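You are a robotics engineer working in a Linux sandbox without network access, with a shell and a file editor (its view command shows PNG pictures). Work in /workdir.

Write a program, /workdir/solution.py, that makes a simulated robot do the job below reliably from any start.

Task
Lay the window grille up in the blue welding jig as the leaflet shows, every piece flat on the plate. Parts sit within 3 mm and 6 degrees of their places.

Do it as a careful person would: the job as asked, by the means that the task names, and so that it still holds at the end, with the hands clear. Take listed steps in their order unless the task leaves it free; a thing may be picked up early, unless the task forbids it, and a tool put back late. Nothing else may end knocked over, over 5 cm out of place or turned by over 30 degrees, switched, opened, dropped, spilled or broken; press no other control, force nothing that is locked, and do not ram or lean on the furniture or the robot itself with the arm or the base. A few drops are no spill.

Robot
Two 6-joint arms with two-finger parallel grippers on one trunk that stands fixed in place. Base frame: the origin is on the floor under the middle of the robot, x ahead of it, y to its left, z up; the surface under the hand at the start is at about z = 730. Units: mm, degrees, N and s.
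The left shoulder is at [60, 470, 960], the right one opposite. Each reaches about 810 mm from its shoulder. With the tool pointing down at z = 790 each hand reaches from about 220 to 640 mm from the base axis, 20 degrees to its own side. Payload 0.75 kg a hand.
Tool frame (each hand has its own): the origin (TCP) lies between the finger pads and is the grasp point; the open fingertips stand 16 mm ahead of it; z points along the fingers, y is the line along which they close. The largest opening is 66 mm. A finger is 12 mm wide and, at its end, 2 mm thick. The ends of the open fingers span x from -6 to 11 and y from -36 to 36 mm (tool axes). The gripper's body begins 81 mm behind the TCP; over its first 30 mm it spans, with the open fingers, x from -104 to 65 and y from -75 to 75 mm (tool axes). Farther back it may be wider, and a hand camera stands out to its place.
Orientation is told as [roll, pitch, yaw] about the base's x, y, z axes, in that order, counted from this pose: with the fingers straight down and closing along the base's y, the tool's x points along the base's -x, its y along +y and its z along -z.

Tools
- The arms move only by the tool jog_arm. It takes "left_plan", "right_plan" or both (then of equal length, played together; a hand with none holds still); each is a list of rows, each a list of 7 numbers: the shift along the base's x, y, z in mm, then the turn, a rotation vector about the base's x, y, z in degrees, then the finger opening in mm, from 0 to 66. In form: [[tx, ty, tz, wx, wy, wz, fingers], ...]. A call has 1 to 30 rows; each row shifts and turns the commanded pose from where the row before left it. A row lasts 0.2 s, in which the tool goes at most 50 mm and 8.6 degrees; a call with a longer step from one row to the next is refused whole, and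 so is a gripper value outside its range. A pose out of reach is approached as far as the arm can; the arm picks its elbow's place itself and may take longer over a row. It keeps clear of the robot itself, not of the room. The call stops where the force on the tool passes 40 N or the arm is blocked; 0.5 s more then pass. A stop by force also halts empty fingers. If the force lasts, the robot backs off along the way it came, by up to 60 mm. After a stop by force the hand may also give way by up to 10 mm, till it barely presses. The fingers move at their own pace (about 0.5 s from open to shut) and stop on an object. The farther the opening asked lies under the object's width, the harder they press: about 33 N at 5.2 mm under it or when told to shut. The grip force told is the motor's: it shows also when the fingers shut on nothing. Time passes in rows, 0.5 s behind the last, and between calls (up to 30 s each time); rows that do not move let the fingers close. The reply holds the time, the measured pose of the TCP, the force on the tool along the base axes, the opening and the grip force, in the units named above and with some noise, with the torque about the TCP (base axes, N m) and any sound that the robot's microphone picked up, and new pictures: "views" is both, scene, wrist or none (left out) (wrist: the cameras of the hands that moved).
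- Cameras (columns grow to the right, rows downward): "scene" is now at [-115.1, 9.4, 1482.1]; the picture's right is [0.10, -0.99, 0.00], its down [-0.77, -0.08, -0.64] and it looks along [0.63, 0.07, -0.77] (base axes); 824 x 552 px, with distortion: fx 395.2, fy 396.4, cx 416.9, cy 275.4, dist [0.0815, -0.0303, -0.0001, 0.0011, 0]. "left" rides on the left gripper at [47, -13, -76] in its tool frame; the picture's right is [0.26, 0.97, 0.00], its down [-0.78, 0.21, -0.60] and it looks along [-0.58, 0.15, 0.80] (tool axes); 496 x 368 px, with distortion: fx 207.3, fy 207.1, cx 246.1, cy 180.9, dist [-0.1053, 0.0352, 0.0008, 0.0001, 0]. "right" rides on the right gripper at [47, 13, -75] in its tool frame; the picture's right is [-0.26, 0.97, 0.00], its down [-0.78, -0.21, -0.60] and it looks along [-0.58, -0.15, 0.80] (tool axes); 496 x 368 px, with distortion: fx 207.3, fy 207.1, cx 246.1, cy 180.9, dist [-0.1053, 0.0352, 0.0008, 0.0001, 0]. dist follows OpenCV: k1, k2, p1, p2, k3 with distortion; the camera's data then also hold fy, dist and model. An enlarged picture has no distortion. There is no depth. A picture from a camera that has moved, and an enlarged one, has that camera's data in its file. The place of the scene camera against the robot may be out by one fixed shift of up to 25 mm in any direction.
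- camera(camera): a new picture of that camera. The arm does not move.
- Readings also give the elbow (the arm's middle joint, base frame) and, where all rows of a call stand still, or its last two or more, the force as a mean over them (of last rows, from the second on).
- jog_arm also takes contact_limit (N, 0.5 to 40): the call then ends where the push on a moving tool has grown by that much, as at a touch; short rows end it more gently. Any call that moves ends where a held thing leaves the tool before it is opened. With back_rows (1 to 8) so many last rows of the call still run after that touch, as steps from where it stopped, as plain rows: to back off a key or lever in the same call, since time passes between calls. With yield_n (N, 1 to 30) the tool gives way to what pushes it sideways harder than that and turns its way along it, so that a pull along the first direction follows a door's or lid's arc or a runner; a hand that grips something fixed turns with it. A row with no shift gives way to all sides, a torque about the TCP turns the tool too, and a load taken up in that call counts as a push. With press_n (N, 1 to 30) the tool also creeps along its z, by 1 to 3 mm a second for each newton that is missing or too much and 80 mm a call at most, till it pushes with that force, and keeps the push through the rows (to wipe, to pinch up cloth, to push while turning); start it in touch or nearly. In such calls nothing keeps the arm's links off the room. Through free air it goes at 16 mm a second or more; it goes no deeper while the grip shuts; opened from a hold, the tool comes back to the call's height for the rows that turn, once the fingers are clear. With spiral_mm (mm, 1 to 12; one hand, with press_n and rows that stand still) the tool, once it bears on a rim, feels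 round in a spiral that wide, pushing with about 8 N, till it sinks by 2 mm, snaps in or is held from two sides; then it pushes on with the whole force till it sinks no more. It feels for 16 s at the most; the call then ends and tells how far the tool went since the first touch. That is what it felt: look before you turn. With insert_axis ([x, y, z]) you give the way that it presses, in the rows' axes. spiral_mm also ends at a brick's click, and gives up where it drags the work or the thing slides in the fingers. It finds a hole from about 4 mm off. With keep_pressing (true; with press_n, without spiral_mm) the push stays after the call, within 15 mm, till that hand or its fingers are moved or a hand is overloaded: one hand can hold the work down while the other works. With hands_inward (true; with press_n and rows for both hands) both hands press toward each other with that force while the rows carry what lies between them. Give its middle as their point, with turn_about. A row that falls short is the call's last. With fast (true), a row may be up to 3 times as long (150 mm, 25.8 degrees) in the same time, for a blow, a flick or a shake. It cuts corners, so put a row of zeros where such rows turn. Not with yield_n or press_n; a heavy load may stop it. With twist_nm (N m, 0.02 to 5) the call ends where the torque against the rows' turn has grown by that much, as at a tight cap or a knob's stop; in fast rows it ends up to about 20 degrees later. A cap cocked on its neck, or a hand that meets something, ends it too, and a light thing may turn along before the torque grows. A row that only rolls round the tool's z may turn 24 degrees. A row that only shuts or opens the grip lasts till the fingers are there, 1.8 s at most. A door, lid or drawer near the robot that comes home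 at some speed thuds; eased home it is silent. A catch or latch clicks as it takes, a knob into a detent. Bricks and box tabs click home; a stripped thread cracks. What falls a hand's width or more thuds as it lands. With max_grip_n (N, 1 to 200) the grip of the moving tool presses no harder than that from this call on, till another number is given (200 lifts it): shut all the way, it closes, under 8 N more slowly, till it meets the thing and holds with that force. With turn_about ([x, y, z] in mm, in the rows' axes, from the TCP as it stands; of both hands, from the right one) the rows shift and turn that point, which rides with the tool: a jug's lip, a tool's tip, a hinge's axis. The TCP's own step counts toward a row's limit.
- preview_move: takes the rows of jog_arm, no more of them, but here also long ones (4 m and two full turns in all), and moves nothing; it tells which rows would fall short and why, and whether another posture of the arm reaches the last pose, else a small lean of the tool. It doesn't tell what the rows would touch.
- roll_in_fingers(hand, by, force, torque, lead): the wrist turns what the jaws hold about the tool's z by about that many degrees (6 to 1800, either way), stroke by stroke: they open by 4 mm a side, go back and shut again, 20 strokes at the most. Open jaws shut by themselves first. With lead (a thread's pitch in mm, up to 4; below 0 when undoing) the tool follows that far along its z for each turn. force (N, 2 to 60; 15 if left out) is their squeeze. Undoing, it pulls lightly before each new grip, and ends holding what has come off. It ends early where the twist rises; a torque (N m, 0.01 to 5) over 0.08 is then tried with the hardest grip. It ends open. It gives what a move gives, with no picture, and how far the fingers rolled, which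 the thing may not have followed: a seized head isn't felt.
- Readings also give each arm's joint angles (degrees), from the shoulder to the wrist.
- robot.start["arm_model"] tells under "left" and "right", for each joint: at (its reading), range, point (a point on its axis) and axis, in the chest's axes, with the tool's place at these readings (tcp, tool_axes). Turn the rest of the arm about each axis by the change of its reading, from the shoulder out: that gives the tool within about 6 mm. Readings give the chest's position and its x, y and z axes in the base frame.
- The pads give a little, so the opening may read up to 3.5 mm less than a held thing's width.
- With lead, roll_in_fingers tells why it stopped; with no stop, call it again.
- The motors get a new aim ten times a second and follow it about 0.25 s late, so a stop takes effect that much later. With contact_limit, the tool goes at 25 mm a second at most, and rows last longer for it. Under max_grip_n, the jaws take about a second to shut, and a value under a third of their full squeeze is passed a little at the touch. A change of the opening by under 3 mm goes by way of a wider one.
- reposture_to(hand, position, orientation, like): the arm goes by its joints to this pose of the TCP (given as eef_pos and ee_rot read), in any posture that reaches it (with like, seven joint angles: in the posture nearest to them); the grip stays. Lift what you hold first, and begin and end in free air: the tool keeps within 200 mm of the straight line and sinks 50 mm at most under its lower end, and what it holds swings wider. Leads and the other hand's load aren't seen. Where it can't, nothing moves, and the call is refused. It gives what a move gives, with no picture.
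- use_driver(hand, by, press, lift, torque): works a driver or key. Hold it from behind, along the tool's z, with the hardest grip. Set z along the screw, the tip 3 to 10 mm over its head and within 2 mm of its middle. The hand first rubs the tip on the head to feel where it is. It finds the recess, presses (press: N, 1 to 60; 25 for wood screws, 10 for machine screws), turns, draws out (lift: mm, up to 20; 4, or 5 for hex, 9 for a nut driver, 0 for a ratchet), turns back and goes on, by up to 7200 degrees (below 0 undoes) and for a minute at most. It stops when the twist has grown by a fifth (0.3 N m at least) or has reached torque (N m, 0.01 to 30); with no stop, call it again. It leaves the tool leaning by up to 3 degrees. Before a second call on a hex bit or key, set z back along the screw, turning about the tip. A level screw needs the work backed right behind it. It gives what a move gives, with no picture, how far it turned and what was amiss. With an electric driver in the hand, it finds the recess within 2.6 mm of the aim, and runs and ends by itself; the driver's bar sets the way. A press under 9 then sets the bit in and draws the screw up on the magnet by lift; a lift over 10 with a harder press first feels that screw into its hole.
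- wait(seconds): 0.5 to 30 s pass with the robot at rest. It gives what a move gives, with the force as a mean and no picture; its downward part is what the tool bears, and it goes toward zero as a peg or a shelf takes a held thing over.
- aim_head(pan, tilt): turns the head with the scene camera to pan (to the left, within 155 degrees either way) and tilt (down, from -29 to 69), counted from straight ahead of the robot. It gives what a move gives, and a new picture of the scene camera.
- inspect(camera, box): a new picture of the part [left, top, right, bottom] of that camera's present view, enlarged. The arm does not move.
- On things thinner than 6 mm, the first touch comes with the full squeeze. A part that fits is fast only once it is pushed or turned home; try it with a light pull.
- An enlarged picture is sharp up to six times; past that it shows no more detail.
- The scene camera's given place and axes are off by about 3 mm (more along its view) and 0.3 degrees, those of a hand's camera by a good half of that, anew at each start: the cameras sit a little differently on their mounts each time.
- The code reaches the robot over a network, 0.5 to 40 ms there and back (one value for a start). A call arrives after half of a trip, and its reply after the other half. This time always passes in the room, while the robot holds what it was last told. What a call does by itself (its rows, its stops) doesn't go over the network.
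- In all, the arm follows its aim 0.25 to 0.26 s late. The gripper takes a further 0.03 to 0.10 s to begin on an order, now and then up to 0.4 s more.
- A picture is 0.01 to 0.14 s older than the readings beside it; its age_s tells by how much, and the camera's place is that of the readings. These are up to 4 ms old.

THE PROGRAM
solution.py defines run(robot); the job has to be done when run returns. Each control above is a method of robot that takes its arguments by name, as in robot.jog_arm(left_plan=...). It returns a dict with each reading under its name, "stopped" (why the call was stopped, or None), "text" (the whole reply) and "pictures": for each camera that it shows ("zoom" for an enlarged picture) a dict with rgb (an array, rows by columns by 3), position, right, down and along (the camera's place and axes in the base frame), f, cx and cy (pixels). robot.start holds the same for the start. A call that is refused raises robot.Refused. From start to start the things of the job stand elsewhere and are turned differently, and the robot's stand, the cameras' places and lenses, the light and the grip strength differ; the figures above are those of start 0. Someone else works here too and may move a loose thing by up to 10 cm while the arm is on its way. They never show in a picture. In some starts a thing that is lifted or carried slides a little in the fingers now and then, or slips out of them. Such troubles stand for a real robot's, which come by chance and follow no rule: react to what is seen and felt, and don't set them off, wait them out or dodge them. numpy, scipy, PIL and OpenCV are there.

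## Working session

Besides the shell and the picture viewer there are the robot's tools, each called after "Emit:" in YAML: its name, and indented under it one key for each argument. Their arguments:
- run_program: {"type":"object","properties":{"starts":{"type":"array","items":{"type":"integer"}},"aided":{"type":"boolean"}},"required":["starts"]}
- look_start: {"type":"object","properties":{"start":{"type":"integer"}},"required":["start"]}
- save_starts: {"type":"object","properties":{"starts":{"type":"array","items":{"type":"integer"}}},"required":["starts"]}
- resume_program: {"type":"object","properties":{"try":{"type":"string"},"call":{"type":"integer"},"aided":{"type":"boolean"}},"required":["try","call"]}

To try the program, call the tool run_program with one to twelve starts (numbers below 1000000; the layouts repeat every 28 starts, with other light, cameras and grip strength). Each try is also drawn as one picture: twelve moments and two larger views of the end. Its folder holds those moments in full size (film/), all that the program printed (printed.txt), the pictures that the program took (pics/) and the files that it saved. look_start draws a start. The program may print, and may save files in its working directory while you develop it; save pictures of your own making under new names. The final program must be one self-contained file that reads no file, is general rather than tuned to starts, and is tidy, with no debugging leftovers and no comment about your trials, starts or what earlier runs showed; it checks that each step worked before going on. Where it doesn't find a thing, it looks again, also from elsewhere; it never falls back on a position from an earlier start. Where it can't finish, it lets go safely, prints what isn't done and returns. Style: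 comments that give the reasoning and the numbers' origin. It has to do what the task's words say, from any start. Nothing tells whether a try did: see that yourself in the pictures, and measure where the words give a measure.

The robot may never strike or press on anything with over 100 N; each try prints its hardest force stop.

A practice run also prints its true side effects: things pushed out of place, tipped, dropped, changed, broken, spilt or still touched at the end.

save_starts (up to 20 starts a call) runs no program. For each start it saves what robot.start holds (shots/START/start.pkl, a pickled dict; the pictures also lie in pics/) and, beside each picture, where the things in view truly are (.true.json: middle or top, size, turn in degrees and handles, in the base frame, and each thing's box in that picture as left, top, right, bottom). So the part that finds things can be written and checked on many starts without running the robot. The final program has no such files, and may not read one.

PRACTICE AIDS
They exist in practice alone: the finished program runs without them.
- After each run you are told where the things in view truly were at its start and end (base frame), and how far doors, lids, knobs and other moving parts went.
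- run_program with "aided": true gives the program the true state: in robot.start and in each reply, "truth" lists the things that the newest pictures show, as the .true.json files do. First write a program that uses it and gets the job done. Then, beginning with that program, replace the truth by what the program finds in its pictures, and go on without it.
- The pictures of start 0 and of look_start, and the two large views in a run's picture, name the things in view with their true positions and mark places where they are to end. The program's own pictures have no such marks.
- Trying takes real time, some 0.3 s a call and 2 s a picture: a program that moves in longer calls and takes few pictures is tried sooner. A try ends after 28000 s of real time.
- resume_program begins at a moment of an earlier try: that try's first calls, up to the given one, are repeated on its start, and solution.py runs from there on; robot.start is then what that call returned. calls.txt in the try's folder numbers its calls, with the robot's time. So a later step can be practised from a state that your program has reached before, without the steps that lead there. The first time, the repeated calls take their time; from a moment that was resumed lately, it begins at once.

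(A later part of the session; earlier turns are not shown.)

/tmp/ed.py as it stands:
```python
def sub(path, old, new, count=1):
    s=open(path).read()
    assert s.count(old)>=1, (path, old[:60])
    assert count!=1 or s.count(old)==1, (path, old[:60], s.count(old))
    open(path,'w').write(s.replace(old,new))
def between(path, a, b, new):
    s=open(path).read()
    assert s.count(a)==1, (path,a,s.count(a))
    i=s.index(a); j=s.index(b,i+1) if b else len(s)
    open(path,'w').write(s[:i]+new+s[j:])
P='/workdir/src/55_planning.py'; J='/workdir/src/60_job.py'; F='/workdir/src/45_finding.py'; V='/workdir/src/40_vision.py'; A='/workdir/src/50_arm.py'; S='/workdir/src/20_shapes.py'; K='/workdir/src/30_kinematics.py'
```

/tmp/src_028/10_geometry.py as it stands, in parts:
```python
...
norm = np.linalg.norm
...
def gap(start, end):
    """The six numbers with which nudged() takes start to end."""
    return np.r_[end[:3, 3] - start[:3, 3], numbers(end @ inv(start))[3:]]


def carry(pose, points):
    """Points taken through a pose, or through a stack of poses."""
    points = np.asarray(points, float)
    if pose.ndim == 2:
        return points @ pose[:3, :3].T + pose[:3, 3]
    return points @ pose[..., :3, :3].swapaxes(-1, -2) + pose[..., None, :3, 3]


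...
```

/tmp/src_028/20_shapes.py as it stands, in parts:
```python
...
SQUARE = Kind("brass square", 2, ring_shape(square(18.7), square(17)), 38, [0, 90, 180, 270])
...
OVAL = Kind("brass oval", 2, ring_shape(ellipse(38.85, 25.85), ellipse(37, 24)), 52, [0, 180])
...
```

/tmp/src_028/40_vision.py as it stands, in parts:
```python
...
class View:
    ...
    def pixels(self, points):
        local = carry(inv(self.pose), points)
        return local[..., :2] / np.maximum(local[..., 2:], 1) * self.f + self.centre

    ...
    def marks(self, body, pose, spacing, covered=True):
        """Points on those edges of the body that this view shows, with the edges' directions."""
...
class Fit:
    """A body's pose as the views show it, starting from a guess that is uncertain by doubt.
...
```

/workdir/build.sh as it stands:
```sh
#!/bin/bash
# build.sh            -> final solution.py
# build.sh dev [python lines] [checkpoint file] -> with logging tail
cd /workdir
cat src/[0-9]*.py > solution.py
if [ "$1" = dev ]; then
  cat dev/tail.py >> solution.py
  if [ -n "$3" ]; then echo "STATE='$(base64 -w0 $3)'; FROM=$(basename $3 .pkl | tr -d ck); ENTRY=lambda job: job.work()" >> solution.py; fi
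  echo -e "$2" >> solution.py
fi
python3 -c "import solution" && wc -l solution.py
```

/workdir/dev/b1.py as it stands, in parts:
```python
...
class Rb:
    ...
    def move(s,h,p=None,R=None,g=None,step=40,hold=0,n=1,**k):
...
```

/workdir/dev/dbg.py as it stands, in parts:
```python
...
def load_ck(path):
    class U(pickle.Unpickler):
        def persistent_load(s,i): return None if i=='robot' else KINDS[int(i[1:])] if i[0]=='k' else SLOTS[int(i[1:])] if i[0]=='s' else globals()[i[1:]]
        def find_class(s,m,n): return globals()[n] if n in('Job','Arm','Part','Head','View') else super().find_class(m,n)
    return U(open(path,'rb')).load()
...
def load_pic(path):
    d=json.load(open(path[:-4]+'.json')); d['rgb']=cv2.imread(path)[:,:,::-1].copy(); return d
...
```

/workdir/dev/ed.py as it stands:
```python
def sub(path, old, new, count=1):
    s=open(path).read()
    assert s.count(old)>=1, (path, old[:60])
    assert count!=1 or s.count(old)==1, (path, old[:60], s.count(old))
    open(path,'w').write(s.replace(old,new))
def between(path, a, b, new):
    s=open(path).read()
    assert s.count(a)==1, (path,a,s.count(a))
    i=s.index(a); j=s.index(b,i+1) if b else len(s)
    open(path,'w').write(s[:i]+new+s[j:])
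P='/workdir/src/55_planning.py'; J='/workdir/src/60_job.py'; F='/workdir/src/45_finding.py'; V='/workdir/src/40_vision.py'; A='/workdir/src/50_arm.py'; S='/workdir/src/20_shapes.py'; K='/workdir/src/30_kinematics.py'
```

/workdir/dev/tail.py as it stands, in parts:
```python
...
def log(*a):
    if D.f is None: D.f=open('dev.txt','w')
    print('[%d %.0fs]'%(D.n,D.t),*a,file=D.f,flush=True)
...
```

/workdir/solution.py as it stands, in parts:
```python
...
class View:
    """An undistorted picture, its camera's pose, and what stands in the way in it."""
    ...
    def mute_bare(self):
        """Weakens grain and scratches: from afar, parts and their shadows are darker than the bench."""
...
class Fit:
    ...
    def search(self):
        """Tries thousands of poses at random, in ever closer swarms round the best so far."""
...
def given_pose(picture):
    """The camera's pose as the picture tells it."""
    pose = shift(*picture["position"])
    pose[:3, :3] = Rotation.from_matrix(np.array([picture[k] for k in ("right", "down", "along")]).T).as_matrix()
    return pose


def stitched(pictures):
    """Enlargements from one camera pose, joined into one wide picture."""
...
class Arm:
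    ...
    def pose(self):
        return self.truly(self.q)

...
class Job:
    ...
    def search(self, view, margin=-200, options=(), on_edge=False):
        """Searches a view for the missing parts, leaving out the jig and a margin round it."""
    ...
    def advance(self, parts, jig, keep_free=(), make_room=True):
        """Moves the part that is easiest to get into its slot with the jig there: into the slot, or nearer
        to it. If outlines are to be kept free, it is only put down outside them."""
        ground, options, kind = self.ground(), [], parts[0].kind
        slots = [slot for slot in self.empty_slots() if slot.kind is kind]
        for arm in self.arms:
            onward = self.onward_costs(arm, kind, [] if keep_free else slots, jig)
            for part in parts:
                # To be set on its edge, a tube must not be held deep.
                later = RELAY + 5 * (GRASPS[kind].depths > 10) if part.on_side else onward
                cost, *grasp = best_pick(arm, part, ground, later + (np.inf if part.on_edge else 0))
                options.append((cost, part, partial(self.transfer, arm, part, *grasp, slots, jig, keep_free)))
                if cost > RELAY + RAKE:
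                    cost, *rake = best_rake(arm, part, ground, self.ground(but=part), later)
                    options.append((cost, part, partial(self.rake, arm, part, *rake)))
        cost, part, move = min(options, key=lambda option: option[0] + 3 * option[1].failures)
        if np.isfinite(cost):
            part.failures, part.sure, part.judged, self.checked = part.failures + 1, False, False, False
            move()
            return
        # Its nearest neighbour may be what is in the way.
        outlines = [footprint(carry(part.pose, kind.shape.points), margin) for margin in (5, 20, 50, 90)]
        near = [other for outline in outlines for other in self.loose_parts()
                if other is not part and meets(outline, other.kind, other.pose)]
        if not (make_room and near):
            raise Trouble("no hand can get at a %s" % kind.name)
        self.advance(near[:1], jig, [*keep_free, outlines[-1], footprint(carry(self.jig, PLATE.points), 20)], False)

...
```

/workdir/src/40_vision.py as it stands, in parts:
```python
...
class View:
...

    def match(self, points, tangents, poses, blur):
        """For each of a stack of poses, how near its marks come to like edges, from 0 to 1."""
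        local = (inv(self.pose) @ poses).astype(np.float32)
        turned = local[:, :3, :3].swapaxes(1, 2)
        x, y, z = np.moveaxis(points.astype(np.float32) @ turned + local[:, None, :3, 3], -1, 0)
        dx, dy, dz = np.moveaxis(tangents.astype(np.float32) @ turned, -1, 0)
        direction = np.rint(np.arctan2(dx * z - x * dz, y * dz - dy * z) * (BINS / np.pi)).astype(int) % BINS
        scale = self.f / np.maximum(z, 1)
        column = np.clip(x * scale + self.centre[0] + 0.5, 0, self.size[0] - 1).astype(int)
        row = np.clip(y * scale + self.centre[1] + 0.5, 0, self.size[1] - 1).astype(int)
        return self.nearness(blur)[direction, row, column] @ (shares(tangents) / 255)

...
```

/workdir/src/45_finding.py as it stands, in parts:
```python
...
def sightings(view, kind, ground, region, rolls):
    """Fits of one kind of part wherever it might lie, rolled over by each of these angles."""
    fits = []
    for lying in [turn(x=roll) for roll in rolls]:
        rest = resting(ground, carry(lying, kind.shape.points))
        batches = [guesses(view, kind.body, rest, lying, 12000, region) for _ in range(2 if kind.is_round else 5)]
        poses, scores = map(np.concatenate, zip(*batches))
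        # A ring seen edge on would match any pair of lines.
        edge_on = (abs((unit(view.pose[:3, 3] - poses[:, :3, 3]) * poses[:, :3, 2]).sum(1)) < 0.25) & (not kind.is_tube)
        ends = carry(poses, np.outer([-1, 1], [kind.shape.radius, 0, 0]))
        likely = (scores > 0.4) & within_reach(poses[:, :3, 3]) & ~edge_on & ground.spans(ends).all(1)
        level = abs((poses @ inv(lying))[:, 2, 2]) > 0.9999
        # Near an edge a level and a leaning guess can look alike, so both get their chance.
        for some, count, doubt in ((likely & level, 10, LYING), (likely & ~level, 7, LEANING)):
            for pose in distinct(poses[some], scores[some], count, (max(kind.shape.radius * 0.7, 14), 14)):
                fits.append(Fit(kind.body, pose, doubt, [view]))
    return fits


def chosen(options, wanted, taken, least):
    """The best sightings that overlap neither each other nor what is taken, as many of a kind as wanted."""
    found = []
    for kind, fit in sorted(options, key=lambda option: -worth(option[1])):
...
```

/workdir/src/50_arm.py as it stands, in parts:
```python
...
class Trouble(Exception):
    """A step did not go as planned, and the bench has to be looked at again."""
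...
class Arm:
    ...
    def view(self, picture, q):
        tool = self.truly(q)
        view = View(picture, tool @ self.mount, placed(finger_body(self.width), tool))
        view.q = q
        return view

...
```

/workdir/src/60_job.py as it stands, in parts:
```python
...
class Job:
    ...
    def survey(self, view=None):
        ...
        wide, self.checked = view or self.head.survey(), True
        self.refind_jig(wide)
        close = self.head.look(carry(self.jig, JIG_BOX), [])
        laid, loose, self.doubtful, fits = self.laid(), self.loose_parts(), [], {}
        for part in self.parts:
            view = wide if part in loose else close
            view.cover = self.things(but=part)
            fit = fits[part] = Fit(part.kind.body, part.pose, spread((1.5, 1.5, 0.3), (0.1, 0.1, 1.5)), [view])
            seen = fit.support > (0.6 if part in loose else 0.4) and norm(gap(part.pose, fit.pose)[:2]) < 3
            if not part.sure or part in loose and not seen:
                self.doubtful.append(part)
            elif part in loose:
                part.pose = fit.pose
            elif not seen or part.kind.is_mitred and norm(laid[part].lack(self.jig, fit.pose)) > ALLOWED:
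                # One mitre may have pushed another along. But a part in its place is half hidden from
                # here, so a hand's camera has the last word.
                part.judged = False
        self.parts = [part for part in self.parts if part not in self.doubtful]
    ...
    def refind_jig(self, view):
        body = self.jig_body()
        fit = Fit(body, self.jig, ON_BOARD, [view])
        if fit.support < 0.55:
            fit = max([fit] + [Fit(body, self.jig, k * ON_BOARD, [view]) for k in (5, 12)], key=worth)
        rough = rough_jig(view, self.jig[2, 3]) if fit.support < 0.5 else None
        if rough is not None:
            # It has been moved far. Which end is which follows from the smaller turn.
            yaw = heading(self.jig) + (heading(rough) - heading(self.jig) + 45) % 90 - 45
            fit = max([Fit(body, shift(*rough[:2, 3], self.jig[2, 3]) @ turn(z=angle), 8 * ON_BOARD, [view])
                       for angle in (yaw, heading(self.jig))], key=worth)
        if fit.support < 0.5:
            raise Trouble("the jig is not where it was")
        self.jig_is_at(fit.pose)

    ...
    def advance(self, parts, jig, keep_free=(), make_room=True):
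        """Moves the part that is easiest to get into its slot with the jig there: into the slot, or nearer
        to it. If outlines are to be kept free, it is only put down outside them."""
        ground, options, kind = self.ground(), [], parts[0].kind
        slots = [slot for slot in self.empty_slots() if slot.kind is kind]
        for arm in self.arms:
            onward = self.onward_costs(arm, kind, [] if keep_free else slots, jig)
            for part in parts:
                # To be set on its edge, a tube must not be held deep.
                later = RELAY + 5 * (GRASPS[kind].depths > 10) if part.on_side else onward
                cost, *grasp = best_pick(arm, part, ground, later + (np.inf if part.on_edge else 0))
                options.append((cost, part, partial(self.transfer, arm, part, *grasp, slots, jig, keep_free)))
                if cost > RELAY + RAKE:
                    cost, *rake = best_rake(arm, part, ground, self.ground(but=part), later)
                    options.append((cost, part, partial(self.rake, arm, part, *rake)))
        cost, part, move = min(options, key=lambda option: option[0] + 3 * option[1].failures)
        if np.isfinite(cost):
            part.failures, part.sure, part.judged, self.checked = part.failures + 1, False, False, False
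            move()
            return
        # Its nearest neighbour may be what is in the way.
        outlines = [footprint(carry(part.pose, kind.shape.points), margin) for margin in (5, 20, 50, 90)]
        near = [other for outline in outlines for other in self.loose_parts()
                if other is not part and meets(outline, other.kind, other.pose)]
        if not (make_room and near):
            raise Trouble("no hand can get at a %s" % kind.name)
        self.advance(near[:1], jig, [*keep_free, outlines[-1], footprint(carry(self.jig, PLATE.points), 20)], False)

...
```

```bash
cd /workdir && cat dev/t13.py dev/dbg.py dev/go.sh && cat src/55_planning.py
```

```text
from multiprocessing import Pool
import re
def yellow(view,kind,pose):
    solids=np.array(kind.shape.solids) if not kind.is_tube else None
    p,_=view.marks(kind.body,pose,2.0)
    if len(p)==0: return 0,0
    p=p*[1,1,0.45]
    px=np.clip(np.rint(view.pixels(carry(pose,p))).astype(int),0,view.size-1)
    log=np.log(view.rgb[px[:,1],px[:,0]].astype(float)+14)
    y=log[:,:2].mean(1)-log[:,2]
    return np.median(y),np.median(log.mean(1))
def one(run):
    t0=time.time()
    ck=min(glob.glob(run+'/ck*.pkl'),key=lambda f:int(re.search(r'ck(\d+)',f)[1])); j=load_ck(ck); out=[]
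    v=survey_view(run); v.pose=j.head.pose; v.mute_bare()
    log=np.log(v.rgb.astype(float)+14); px=np.rint(v.pixels(carry(j.board,RANDOM.uniform(-1,1,(500,3))*(420,190,0)))).astype(int); px=np.clip(px,0,v.size-1)
    L=log[px[:,1],px[:,0]]; y0=np.median(L[:,:2].mean(1)-L[:,2]); b0=np.median(L.mean(1))
    def feat(kind,f,real):
        y,b=yellow(v,kind,f.pose)
        share=f.seen/(len(v.marks(kind.body,f.pose,f.spacing,covered=False)[0])*f.spacing)
        out.append((run[5:],SH[kind.name],real,*f.pose[:3,3],tilt(f.pose),f.support,f.seen,worth(f),share,y-y0,b-b0))
    for p in j.parts:
        v.cover=j.things(but=p); feat(p.kind,Fit(p.kind.body,p.pose,spread((1.5,1.5,0.3),(0.1,0.1,1.5)),[v]),1)
    v.cover=[]
    j.missing=lambda:{k:1 for k in KINDS}
    def adopt(options,wanted,least=0.5):
        v.cover=j.things(); taken=[(p.kind,p.pose) for p in j.parts]
        for kind in KINDS:
            o=[f for k,f in options if k is kind and f.support>0.5 and f.seen>250 and not any(overlap(k,f.pose,*t) for t in taken)]
            for f in sorted(o,key=lambda f:-worth(f))[:2]: feat(kind,f,0)
    j.adopt=adopt
    j.search(v,on_edge=True)
    print(run,'%.0f s'%(time.time()-t0),flush=True)
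    return out
if __name__=='__main__':
    runs=sorted(glob.glob('runs/02[6-8]_start*')+glob.glob('runs/031_start*'))
    R=sum(Pool(2).map(one,runs,1),[]); pickle.dump(R,open('/tmp/t13.pkl','wb'))
    for r in R:
        if not r[2]: print('%-13s %-6s'%r[:2],'%4.0f %5.0f %4.0f t%2.0f s%.2f seen%4.0f w%4.0f share%.2f y%.2f b%.2f'%r[3:])
    for k in SH.values():
        A=np.array([r[7:] for r in R if r[2] and r[1]==k]); print(k,len(A),'\n',np.percentile(A,[0,5,50,100],axis=0))
import json,pickle,time,sys,glob,os
from scipy.optimize import least_squares
np.set_printoptions(suppress=True,precision=2,linewidth=200,floatmode='fixed',sign=' ')
def overlay(view,items,scale=1,im=None):
    if im is None: im=cv2.resize(view.rgb[:,:,::-1],None,fx=scale,fy=scale,interpolation=cv2.INTER_CUBIC)
    for body,pose,col in items:
        p,t=view.marks(body,pose,2.0)
        if len(p)==0: continue
        for u in (view.pixels(carry(pose,p))+.5)*scale-.5: cv2.circle(im,(int(round(u[0]*8)),int(round(u[1]*8))),6,col,-1,cv2.LINE_AA,3)
    return im
def truth(s):
    return json.load(open(f'/workdir/shots/{s%28}/pics/000_scene.true.json'))['things']
class Fake: pass
def fake_world(s):
    rb=Fake(); rb.start=pickle.load(open(f'/workdir/shots/{s}/start.pkl','rb'))
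    arms=[Arm(rb,sd) for sd in('left','right')]
    tr=truth(s); T=lambda t:shift(*t['centre'])@turn(z=t['yaw'])
    jig=T([t for t in tr if t['name']=='welding jig'][0])
    b=[t for t in tr if t['name']=='white job board']; board=shift(563,b[0]['centre'][1] if b else 10,742)@turn(z=90)
    parts=[Part(k,T(t)) for t in tr for k in KINDS if k.name==t['name']]
    return arms,jig,board,parts
import io
def load_ck(path):
    class U(pickle.Unpickler):
        def persistent_load(s,i): return None if i=='robot' else KINDS[int(i[1:])] if i[0]=='k' else SLOTS[int(i[1:])] if i[0]=='s' else globals()[i[1:]]
        def find_class(s,m,n): return globals()[n] if n in('Job','Arm','Part','Head','View') else super().find_class(m,n)
    return U(open(path,'rb')).load()
def load_f(path):
    L=pickle.load(open(path,'rb')); return [View(d,d['pose']) for d in L[:-3]],L[-3],L[-2],L[-1]
def load_pic(path):
    d=json.load(open(path[:-4]+'.json')); d['rgb']=cv2.imread(path)[:,:,::-1].copy(); return d
def survey_view(folder):
    P=stitched([load_pic(f) for f in sorted(glob.glob(folder+'/pics/*_zoom.png'))[:6]]); return View(P,given_pose(P))
SH={'long mitred tube':'LONG','short mitred tube':'SHORT','square-cut tube':'BAR','brass square':'SQUARE','round hoop':'HOOP','brass oval':'OVAL'}
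#!/bin/bash
# usage: go.sh test.py args : runs a test with all src modules loaded
t=$1; shift; cat /workdir/src/[0-9]*.py /workdir/dev/dbg.py $t > /tmp/_go_$$.py; PYTHONPATH=$PYTHONPATH:/workdir/dev python3 /tmp/_go_$$.py "$@"; rm /tmp/_go_$$.py


# ----------------------------------------------------------------------------------------------
# Planning: where each part belongs, how it can be held, and what hand and arm can get at.
# ----------------------------------------------------------------------------------------------

# Choices are made by cost. An easy grasp costs about 1 and one at the edge of the reach about 5.
RELAY = 6.0                              # to put a part down on the way and take it up again
RAKE = 3.0                               # to draw a part nearer first
HOOK = 4.0                               # the opening of fingers that rake


class Part:
    def __init__(self, kind, pose):
        self.kind, self.pose = kind, kind.upright(pose)
        self.failures = 0
        self.sure = True                     # whether it has lain untouched since it was last found
        self.judged = False                  # whether a hand's camera has measured it in the jig

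    @property
    def frame(self):
        """Its frame, or for a tube on its side the one that a quarter turn sets upright."""
        frames = self.pose @ np.array([turn(x=angle) for angle in (0, 90, -90)[:3 if self.kind.is_tube else 1]])
        return frames[np.argmax(frames[:, 2, 2])]

    @property
    def on_side(self):
        """Whether it has to be turned over before it fits."""
        return tilt(self.pose) > 45

    @property
    def on_edge(self):
        """Whether it stands so that it has to be pushed over first."""
        return tilt(self.frame) > (39 if self.kind.is_tube else 60)

    def whim(self, shape):
        """Random costs, so that what has failed is not tried again in just the same way."""
        return min(self.failures, 3) * 2 * RANDOM.random(shape)


def dipped(place, way, angle):
    """The pose tilted so that the side toward this direction is the lower one."""
    return nudged(place, np.r_[0, 0, 0, angle * np.cross([0, 0, 1], way)])


class Slot:
    """A part's place in the jig's frame, and the ways into it, each a row of poses.

    The arm is good to 1.5 mm and the slots leave 0.5 mm, so the jig itself has to guide the part.
    """

    def __init__(self, kind, x, y, yaw, sides):
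        self.kind, self.place = kind, shift(x, y, 10) @ turn(z=yaw)
        self.ways = np.array([self.way(unit(np.array([*side, 0.0]))) for side in sides])
        # A part that stands no farther off the plate is past the pins' tops or the tubes' round edges.
        self.depth = 5.5 if kind.is_tube else 17
        # The direction in which the jig leaves it 3 to 5 mm of play, which is more than the task does.
        self.free = self.place[:3, 0] if kind.is_mitred else np.array([0, not kind.is_tube, 0])

    def way(self, side):
        if self.kind is LONG:
            # Down over the chamfers of the blocks, which lead it in.
            steps = [(1.5, 16, 0), (1.5, 9, 0), (1.5, 1, 0)]
        elif self.kind is SHORT:
            # Outside its place the gap between the mitres is wider. It dips into the gap there, just
            # over the blocks, and as it comes in the mitres centre it.
            steps = [(8, 15, 0), (1.8, 13.5, 0), (1.5, 1, 0)]
        elif self.kind is BAR:
            # One end goes in first and is pushed up to the frame, so that the other end passes too.
            steps = [(-3, 19.5, 4.5), (3, 18.5, 4.5), (2.5, 14.5, 0), (0.5, 13.5, 0), (0.5, 1, 0)]
        else:
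            # Likewise a ring: its low side is pushed into the corner, and it is levelled there,
            # 7.5 mm deep, where the fingers are still clear of the tubes. It drops the rest.
            steps = [(-3.5, 19.5, 12), (3.5, 18, 12), (2.5, 13, 0), (0, 12.5, 0)]
        return [shift(*(along * side + [0, 0, up])) @ dipped(self.place, side, angle) for along, up, angle in steps]

    def misfit(self, jig, pose):
        """How far a part is from its place, in mm, in degrees, and in mm that it stands off the plate."""
        local = inv(jig @ self.place) @ self.kind.upright(pose)
        turned = 0 if self.kind.is_round else min(abs(heading(local @ spin)) for spin in self.kind.spins)
        return norm(local[:2, 3]), turned, carry(local, self.kind.shape.points)[:, 2].max() - 10

    def holds(self, jig, part):
        """Whether a part lies flat within the play, and turned by a degree less than the task allows."""
        return part.kind is self.kind and np.all(np.less(self.misfit(jig, part.pose), (5.5, 5, 1.8)))

    def lack(self, jig, pose):
        """The shift that takes a part through the play to its place, in the jig's frame."""
        return self.free * (self.free @ (self.place - inv(jig) @ pose)[:3, 3])


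# The leaflet's picture from above, with the places measured between the jig's pins and blocks.
SLOTS = ([Slot(LONG, 0, j * 89.5, 90 - j * 90, [(0, j)]) for j in (-1, 1)]
         + [Slot(SHORT, i * 109.8, 0, -i * 90, [(i, 0)]) for i in (-1, 1)]
         + [Slot(BAR, i * 36.56, 0, 90, [(0, -1), (0, 1)]) for i in (-1, 1)]
         + [Slot(SQUARE, i * 73.15, 0, 45, [(-1, 0), (1, 0)]) for i in (-1, 1)]
         + [Slot(HOOP, i * 73.15, j * 53, 0, [(-1, j), (1, j)]) for i, j in SIGNS]
         + [Slot(OVAL, 0, j * 39.7, 90, [(-1, j), (1, j)]) for j in (-1, 1)])


class Grasps:
    """The ways to hold a kind of part, as poses of the tool in the part's frame.

    Far parts need a slanting hand. A lean about the closing line leaves the part as it lies; a roll
    across it, a pinch on a ring's wall or a hold off the middle is only good for fetching it nearer.
    Only plain grasps can lay a part in the jig.
    """

    def __init__(self, kind):
        if kind.is_tube:
            sites = [(shift(x) @ turn(z=yaw), 20, x == 0, abs(x) / 8) for x in range(-60, 61, 20) for yaw in (0, 180)]
        else:
            a, b = kind.shape.points[:, :2].max(0) - 1
            angles = np.radians(np.arange(0, 180, 22.5) if kind is OVAL else [90])
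            sites = [(np.eye(4), kind.width, True, 0)] + [
                (shift(a * np.cos(t), b * np.sin(t))
                 @ turn(z=yaw + np.degrees(np.arctan2(a * np.sin(t), b * np.cos(t)))), 2, False, 4)
                for t in angles for yaw in (-90, 90)]
        table = []
        for (site, width, plain, cost), lean, roll in itertools.product(sites, range(-25, 56, 5), range(-20, 21, 5)):
            if roll and width > 20:
                continue
            sine, cosine = np.sin(np.radians(roll)), np.cos(np.radians(roll))
            corner = 5 * abs(np.sin(np.radians(lean)))             # how much lower a tip's corner is than its middle
            if roll:
                # The lower finger comes down beside the part, and then on to the floor. The upper one has
                # to pass the part's far edge by 7 mm and to reach some way down behind it. With more
                # than 20 degrees of roll the part stays gripped by its edges, and drops out.
                low, holds = 2 + corner, []
                for room, extra in ((7, 5), (4, 7)):
                    opening = (width + room) * cosine + (20 - low) * abs(sine) + 7
                    tip = np.array([0, np.sign(roll) * (opening / 2 * cosine - width / 2 - room),
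                                    low - 10 + opening / 2 * abs(sine)])
                    holds.append((tip, opening, extra + (roll / 12) ** 2))
            else:
                depths = ((13, 0), (8, 1)) if kind.is_tube else ((10, 0), (7, 2))
                holds = [(np.array([0, 0, 10 - depth]), min(width + room, OPEN), extra + more)
                         for depth, extra in depths for room, more in ((15, 0), (8, 3))]
            for tip, opening, extra in holds:
                # As the fingers shut, the part rolls till it lies flat between them.
                hand, height = turn(y=-lean) @ DOWN @ shift(*-TIP), tip[2] * cosine - tip[1] * sine
                # With the hand's camera low the view is poor, and the hand is near the bench.
                table.append((site @ shift(*tip) @ turn(x=roll) @ hand, site @ shift(z=height) @ hand, 10 - height,
                              opening, width, bool(roll), plain and not roll and lean < 50,
                              cost + extra + ((lean + 5) / 28) ** 2))
        (self.poses, self.shut, self.depths, self.openings, self.widths, self.rolled, self.plain,
         self.costs) = map(np.array, zip(*table))


GRASPS = {kind: Grasps(kind) for kind in KINDS}


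def strain(q):
    """What a posture costs: one near a limit leaves no room to correct, and beyond it is none."""
    room = leeway(q)
    return np.where(room > 0, (np.maximum(38 - q[..., 2], 0) / 13) ** 2 + 1 / (0.3 + 0.5 * abs(room)), np.inf)


def blade_points():
    """Points all over the last 31 mm of one finger, close enough not to miss a ring's wall."""
    tip, root = np.array(FINGER_SECTIONS[:2], float)
    return np.array([[x, y, z] for share in (0, 0.1, 0.2, 0.3, 0.45, 0.6, 0.8, 1)
                     for z, x0, x1, y0, y1 in [tip + share * (root - tip)]
                     for x in np.linspace(x0, x1, 4) for y in (y0, y1)])


class Ground:
    """The height of the bench and of all that lies on it, for each square millimetre."""

    CORNER = np.array([100, -750])
    BLADE = blade_points()
    BULK = np.concatenate([a + np.outer(np.linspace(0, 1, 7), b - a) for a, b, _, _ in PALM.edges
                           if min(a[2], b[2]) > -90])

    def __init__(self, jig, board, parts):
        self.table, self.middle = board[2, 3] - SLAB, board[1, 3]
        self.heights = np.full((850, 1500), self.table, np.float32)
        self.heights[:70] += 130                                   # the robot's own platform
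        solids = [carry(pose, shape.points) for shape, pose in placed(BOARD, board) + placed(JIG, jig)]
        for part in parts:
            pieces = part.kind.shape.solids
            if part.kind.is_tube:                                  # in slices, as it may slope
                cuts = np.linspace(-1, 1, 13) * pieces[0][:, 0].max()
                pieces = [np.clip(pieces[0], (a, -10, -10), (b, 10, 10)) for a, b in zip(cuts, cuts[1:])]
            solids += [carry(part.pose, piece) for piece in pieces]
        for solid in sorted(solids, key=lambda solid: solid[:, 2].max()):
            self.paint(solid, solid[:, 2].max())
        self.widened = {}

    def paint(self, points, z):
        outline = cv2.convexHull(np.rint(8 * (points[:, 1::-1] - self.CORNER[::-1])).astype(np.int32))
        cv2.fillConvexPoly(self.heights, outline, float(z), shift=3)

    def spans(self, points):
        """Which points are over the table, which reaches 190 mm past the board's left end and 270 past its right."""
        return abs(points[..., 1] - self.middle + 40) < 665

    def under(self, points, margin):
        """The greatest height within a margin of each point."""
        if margin not in self.widened:
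            disc = cv2.getStructuringElement(cv2.MORPH_ELLIPSE, (2 * margin + 1,) * 2)
            self.widened[margin] = cv2.dilate(self.heights, disc)
        cells = np.clip(np.rint(points[..., :2] - self.CORNER), 0, np.array(self.heights.shape) - 1).astype(int)
        return self.widened[margin][cells[..., 0], cells[..., 1]]

    @classmethod
    def blades(cls, tools, openings):
        blade = cls.BLADE + np.multiply.outer(np.broadcast_to(openings, len(tools)), [[0, 0.5, 0]])
        return carry(tools, np.concatenate([blade, blade * [1, -1, 1]], 1))

    def admits(self, tools, openings, margin=2):
        """Whether a hand that comes straight down to each of these poses stays clear of everything."""
        blades, bulk = self.blades(tools, openings), carry(tools, self.BULK)
        return ((blades[..., 2] > self.under(blades, margin) + 1).all(1)
                & (bulk[..., 2] > self.under(bulk, 12) + 5).all(1))


def cheapest(costs, check):
    """The index of the lowest cost that passes a dearer check, or None."""
    order = np.argsort(costs, axis=None)[:np.isfinite(costs).sum()]
    for i in range(0, len(order), 200):
        index = np.unravel_index(order[i:i + 200], costs.shape)
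        passed = np.flatnonzero(check(*index))
        if len(passed):
            return tuple(k[passed[0]] for k in index)
    return None


def laying_costs(arm, slot, jig, grasps, ground, eye, graze=0):
    """What it costs to lay a part in a slot, for each of its spins, the slot's ways and these grasps.

    The fingertips may graze what is under them by so many mm; the soft arm just stays that much higher.
    """
    tools = (jig @ slot.ways)[None, :, :, None] @ (slot.kind.spins[:, None] @ grasps)[:, None, None]
    costs = strain(arm.solve(tools)).max(2)
    # Levelling swings the wrist away from the low side. Toward the shoulder, that would turn it back.
    outward = unit(tools[:, :, 0, :, :2, 3] - SHOULDERS[arm.side][:2])
    sides = unit((jig @ slot.ways)[:, 1, :2, 3] - (jig @ slot.ways)[:, 0, :2, 3] + 1e-6)
    costs += 1.5 * np.maximum((outward * sides[:, None]).sum(-1), 0) * (not slot.kind.is_mitred)
    if slot.kind.is_tube:
        # Only the scene camera, at eye, can tell where a tube's ends are.
        ends = carry(inv(grasps), corners(np.array([-1, 1]) * (slot.kind.shape.radius - 8), [0], [10]))
        eyes = np.repeat(carry(inv(tools[:, :, 0]), eye[None]), 2, -2)
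        hidden = PALM.hides(np.broadcast_to(ends, eyes.shape).reshape(-1, 3), eyes.reshape(-1, 3), 0)
        costs += 2.5 * hidden.reshape(*costs.shape, 2).all(-1)
    index = np.nonzero(np.isfinite(costs))
    for step, room in ((1, 0), (-1, 8)):
        clear = ground.admits(shift(z=graze) @ tools[:, :, step][index], slot.kind.width + room, 1)
        costs[tuple(k[~clear] for k in index)] = np.inf
    return costs


def best_pick(arm, part, ground, onward):
    """The cheapest grasp of a part, given what each will cost later: cost, its number, the tool's pose."""
    grasps = GRASPS[part.kind]
    tools = part.frame @ part.kind.spins[:, None] @ grasps.poses
    costs = strain(arm.solve(tools)) + grasps.costs + onward + part.whim(tools.shape[:2])
    index = cheapest(costs, lambda spin, grasp: ground.admits(tools[spin, grasp], grasps.openings[grasp]))
    return (np.inf, None, None) if index is None else (costs[index], index[1], tools[index])


def hooks(arm, part, ground):
    """The cheapest ways to get the shut fingertips into a ring or behind a tube: each with its cost, its
    offset along the part, the level direction back to the hand, and the tool's pose."""
    kind, found = part.kind, []
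    table = list(itertools.product(range(-6, 46, 3), (0, 15, *range(24, 58, 3)), (11, 7, 4)))
    hands = np.array([shift(beyond, 0, 10 - depth) @ turn(y=-slant) @ DOWN @ shift(*-TIP) for beyond, slant, depth in table])
    extras = np.array([beyond / 40 + (slant / 45) ** 2 + (11 - depth) ** 2 / 8 for beyond, slant, depth in table])
    last = kind.shape.radius - (25 if kind.is_mitred else 10)
    offsets = np.outer((-1, 1), np.arange(30, last, 20)).ravel() if kind.is_tube else [0]
    across = unit(part.frame[:2, 1 if kind.is_tube else 2])
    for offset, yaw in itertools.product(offsets, range(0, 360, 15)):
        site = shift(*carry(part.pose, (offset, 0, 0))) @ turn(z=yaw)
        # At more than 45 degrees to a flat side the fingertips would slide along it.
        if abs(site[:2, 0] @ across) > 0.7 or not (kind.is_tube or part.on_edge):
            tools = site @ hands
            costs = strain(arm.solve(tools)) + extras + part.whim(len(tools))
            best = cheapest(costs, lambda i: ground.admits(tools[i], HOOK, 3))
            found += [] if best is None else [(costs[best], offset, -site[:3, 0], tools[best])]
    return sorted(found, key=lambda hook: hook[0])[:10]


def best_rake(arm, part, ground, others, onward):
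    """The cheapest way to draw a part nearer, as with a rake; others is the ground without it.

    That takes no exact aim and allows more slant than a grasp. Gives the cost, with that of the grasp
    that is to follow, and the tool's first and last pose.
    """
    edges = carry(part.pose, np.linspace(*part.kind.shape.edges[:, :2].swapaxes(0, 1), 14).reshape(-1, 3))
    passable, best = np.maximum(others.under(edges, 4), part.pose[2, 3] - 5), (np.inf, None, None)
    for cost, offset, back, start in hooks(arm, part, ground):
        for length in range(15, 151, 15):
            # As it comes nearer the hand rights itself, or the wrist would run out of bend.
            move, righting = shift(*length * back), min(length / 6, tilt(start)) * np.cross(back, [0, 0, 1])
            end = move @ nudged(start @ shift(*TIP), np.r_[0, 0, 0, righting]) @ shift(*-TIP)
            if offset:
                # A tube swings round its farther end.
                pivot, site = carry(part.pose, [(-np.sign(offset) * part.kind.shape.radius, 0, 0), (offset, 0, 0)])
                move = shift(*pivot) @ turn(z=swing(site - pivot, site + length * back - pivot)) @ shift(*-pivot)
            swept = carry(move, edges)
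            if not (np.all(others.under(swept, 4) <= passable) and np.all(others.spans(swept) & (swept[:, 0] > 260))
                    and leeway(arm.solve(end)) > 0 and others.admits(end[None], HOOK)):
                break
            if length % 30 == 0:
                drawn = Part(part.kind, shift(*(move @ part.pose)[:3, 3]) @ turn(z=heading(move @ part.frame)))
                # Where no grasp follows, a long pull at least makes the next rake easier.
                total = RAKE + cost + min(best_pick(arm, drawn, others, onward)[0] + length / 100, 30 - length / 30)
                best = min(best, (total, start, end), key=lambda rake: rake[0])
    return best


def tipped_over(kind, grasp):
    """For a tube that was taken up on its side: the ways to hold it over the spot where it is to lie.

    The hand cannot lie flat, so it sets the tube on its edge, 38 degrees short of the quarter turn.
    That is 7 degrees past the balance and keeps the palm some 15 mm off the bench.
    """
    side = np.sign(grasp[1, 3])
    return shift(0, -10 * side, -8.5) @ turn(x=38 * side) @ shift(0, 10 * side, 10) @ kind.flips @ grasp


def free_spots(kind, ground, board, jig, count):
    """Random level poses where a part would lie steady and touch nothing, and what each costs."""
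    # The table reaches 110 mm in front of the board and 190 mm past its left end; 80 mm past its
    # right end lies a cloth.
    low, high = np.array([250, board[1, 3] - 490]), np.array([750, board[1, 3] + 600])
    places = np.r_[RANDOM.uniform(low, high - (110, 0), (16000, 2)), carry(jig, RANDOM.uniform(-70, 70, (4000, 3)))[:, :2]]
    poses = flat_poses(*places.T, 0, heading(jig) + 15 * RANDOM.integers(24, size=len(places)))
    a, b = kind.shape.points[:, :2].max(0)
    feet = ground.under(carry(poses, corners((-0.7 * a, 0, 0.7 * a), (-b - 4, b + 4), [0])), 0)
    poses[:, 2, 3] = feet.min(1) + 10
    poses = poses[(np.ptp(feet, axis=1) < 1) & (feet.min(1) < jig[2, 3] + 1)]
    grid = corners(np.linspace(-a, a, int(a / 4) + 2), np.linspace(-b, b, int(b / 4) + 2), [0])
    points = carry(poses, grid[norm(grid[:, :2] / (a, b), axis=1) < (1.05 if kind in (HOOP, OVAL) else 2)])
    level = poses[:, 2, 3] - 10
    good = (ground.under(points, 6).max(1) < level + 1) & ((points[..., :2] > low) & (points[..., :2] < high)).all((1, 2))
    costs = 1.5 * (ground.under(points, 20).max(1) > level + 1) + 1.0 * (level > jig[2, 3] - 1)
    chosen = RANDOM.permutation(np.flatnonzero(good))[:count]
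    return poses[chosen], costs[chosen]
```

View /workdir/start0/pics/000_scene.png

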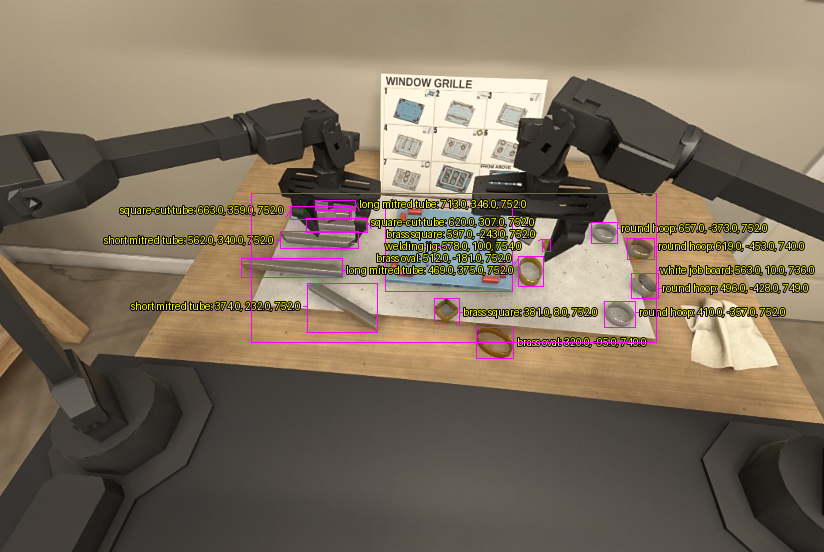

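```bash
cd /workdir && PYTHONPATH=dev python3 - <<'EOF'
from ed import *
sub(V,'''    def match(self, points, tangents, poses, blur):''','''    def yellowness(self, body, pose):
        """By how much, in log brightness, blue falls short of red and green halfway up a ring's walls."""
        points = np.r_[self.marks(body, pose, 2)[0] * (1, 1, 0.45), np.zeros((1, 3))]
        columns, rows = np.clip(np.rint(self.pixels(carry(pose, points))), 0, self.size - 1).astype(int).T
        return np.median(np.log(self.rgb[rows, columns] + 14.0) @ (0.5, 0.5, -1))

    def match(self, points, tangents, poses, blur):''')
sub(F,'''                fits.append(Fit(kind.body, pose, doubt, [view]))
    return fits
''','''                fits.append(Fit(kind.body, pose, doubt, [view]))
    # Brass has a yellowness of 0.34 or more, and white paper 0.15 at the most. As brass may mirror the
    # blue plate, a sighting of the wrong colour is not ruled out, but it needs better edges.
    for fit in fits if kind in (SQUARE, OVAL) else ():
        fit.support -= 0.15 * (view.yellowness(kind.body, fit.pose) < 0.22)
    return fits
''')
sub(J,'''            seen = fit.support > (0.6 if part in loose else 0.4) and norm(gap(part.pose, fit.pose)[:2]) < 3
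''','''            # A tube that has slid along itself still matches in part; a ring's edges are faint from afar.
            least = 0.4 if part not in loose else 0.6 if part.kind.is_tube else 0.5
            seen = fit.support > least and norm(gap(part.pose, fit.pose)[:2]) < 3
''')
sub(J,'''        if not (make_room and near):
            raise Trouble''','''        if not (make_room and near):
            part.failures, part.sure = part.failures + 1, False
            raise Trouble''')
sub(J,'''        if fit.support < 0.5:
            raise Trouble("the %s does not show in the hand"''','''        if fit.support < 0.45:
            raise Trouble("the %s does not show in the hand"''')
EOF
grep -h "does not show in the hand" -A1 runs/02[5-8]_start*/dev.txt runs/031_start*/dev.txt | grep "fit last" | sed -E 's/ +/ /g' | cut -c1-60
```

```text
[668 1032s] fit last s [ 20] seen 51 d [ -8.5 8.6 8.8 -54.0 
[312 572s] fit last s [ 9] seen 145 d [ 0.3 1.0 3.4 5.2 3.1 
[314 573s] fit last s [ 10] seen 90 d [ 8.8 2.2 4.1 -17.4 59
[602 1018s] fit last s [ 21] seen 399 d [ -1.7 1.5 -28.4 0.6
[337 623s] fit last s [ 12] seen 160 d [ 1.8 -1.3 -1.9 4.2 3
[339 625s] fit last s [ 43] seen 98 d [-1.5 -4.1 0.7 58.0 4.
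[399 728s] fit last s [ 42] seen 275 d [ 0.4 -6.0 -24.9 31.8
[405 739s] fit last s [ 14] seen 182 d [ 4.4 1.7 -3.7 5.5 -1
[407 741s] fit last s [ 30] seen 68 d [13.5 -1.7 1.5 27.0 60
[460 821s] fit last s [ 35] seen 55 d [16.9 -1.2 3.5 5.7 47.
[462 823s] fit last s [ 19] seen 120 d [ 22.3 2.7 -16.0 -19.
[233 418s] fit last s [ 14] seen 58 d [ 2.1 13.4 -4.5 -45.1 
[235 420s] fit last s [ 7] seen 22 d [ -2.4 17.4 5.9 -69.4 -
[380 675s] fit last s [ 5] seen 142 d [11.0 -1.0 -0.8 7.4 -3
[382 676s] fit last s [ 12] seen 92 d [12.3 0.3 -1.2 -8.6 49
[488 840s] fit last s [ 16] seen 159 d [ 5.4 -0.2 -11.0 -3.5
[490 842s] fit last s [ 11] seen 187 d [ -4.0 4.7 11.2 -4.0 
[643 1067s] fit last s [ 5] seen 242 d [-3.1 2.5 0.5 25.9 5.
[162 309s] fit last s [ 8] seen 220 d [ 3.7 -0.0 -6.3 18.6 -
[164 311s] fit last s [ 8] seen 172 d [13.4 -0.3 -2.8 57.7 2
[526 821s] fit last s [ 51 21] seen 270 d [-5.7 0.9 -2.4 -4.
[319 584s] fit last s [ 20] seen 185 d [ 1.8 -6.5 -25.8 65.7
[592 962s] fit last s [ 35] seen 52 d [ -7.2 7.5 -2.0 85.7 -
[462 748s] fit last s [ 22] seen 212 d [ 2.2 -7.3 -21.0 -38.
[728 1147s] fit last s [ 47] seen 296 d [ -1.7 -3.5 -28.7 2.
[312 568s] fit last s [ 46] seen 348 d [ 0.4 0.1 -2.0 5.3 -0
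```

```bash
cd /workdir && PYTHONPATH=dev python3 - <<'EOF'
from ed import *
sub(J,'''        if fit.support < 0.45:
            raise Trouble("the %s does not show in the hand"''','''        if fit.support < 0.5:
            raise Trouble("the %s does not show in the hand"''')
sub(J,'''            part.failures, part.sure = part.failures + 1, False
            raise Trouble''','''            raise Trouble''')
sub(J,'''        if np.isfinite(cost):
            part.failures, part.sure, part.judged, self.checked = part.failures + 1, False, False, False
            move()
''','''        part.failures, part.sure, part.judged, self.checked = part.failures + 1, False, False, False
        if np.isfinite(cost):
            move()
''')
EOF
cat > dev/t15.py <<'EOF'
run='runs/031_start108'
def sv(nums):
    P=stitched([load_pic(run+'/pics/%03d_zoom.png'%n) for n in nums]); return View(P,given_pose(P))
for nums in (range(73,79),range(106,112),range(134,140)):
    j=load_ck(run+'/ck65.pkl')
    v=sv(nums); v.pose=j.head.pose; v.mute_bare()
    print('was',[(p.pose[:3,3]) for p in j.parts if p.kind in(SQUARE,OVAL)],[round(float(v.yellowness(p.kind.body,p.pose)),2) for p in j.parts if p.kind in(SQUARE,OVAL)])
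    j.parts=[p for p in j.parts if p.kind is not SQUARE]
    j.search(v,5)
    print('now',[(p.pose[:3,3]) for p in j.parts if p.kind is SQUARE],flush=True)
EOF
dev/go.sh dev/t15.py; ./build.sh dev "MAX_TROUBLES=60"; tail -3 solution.py | cut -c1-100
```

```text
was [array([ 348.17, -109.95,  766.30]), array([ 623.34, -570.78,  756.41]), array([ 579.24, -415.29,  768.45]), array([ 767.10, -222.43,  773.93])] [0.68, 1.24, 0.92, -0.16]
now [array([ 579.24, -415.27,  768.45]), array([ 399.07, -294.48,  768.47])]
was [array([ 348.17, -109.95,  766.30]), array([ 623.34, -570.78,  756.41]), array([ 579.24, -415.29,  768.45]), array([ 767.10, -222.43,  773.93])] [0.67, 1.24, 0.92, -0.17]
now [array([ 579.26, -415.25,  768.45]), array([ 399.10, -294.48,  768.46])]
was [array([ 348.17, -109.95,  766.30]), array([ 623.34, -570.78,  756.41]), array([ 579.24, -415.29,  768.45]), array([ 767.10, -222.43,  773.93])] [0.68, 1.25, 0.93, -0.17]
now [array([ 579.23, -415.26,  768.46]), array([ 399.05, -294.52,  768.46])]
2348 solution.py
wrap(Job,'nudge',before=lambda j,p,s:(checkpoint(j),log('PICK NUDGE',short(p.kind),s.place[:2,3],s.l
wrap(Job,'hover',after=lambda j,a,p,s:log('   hover',a.side,'tilt %.0f'%tilt(a.pose),a.q))
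MAX_TROUBLES=60
```

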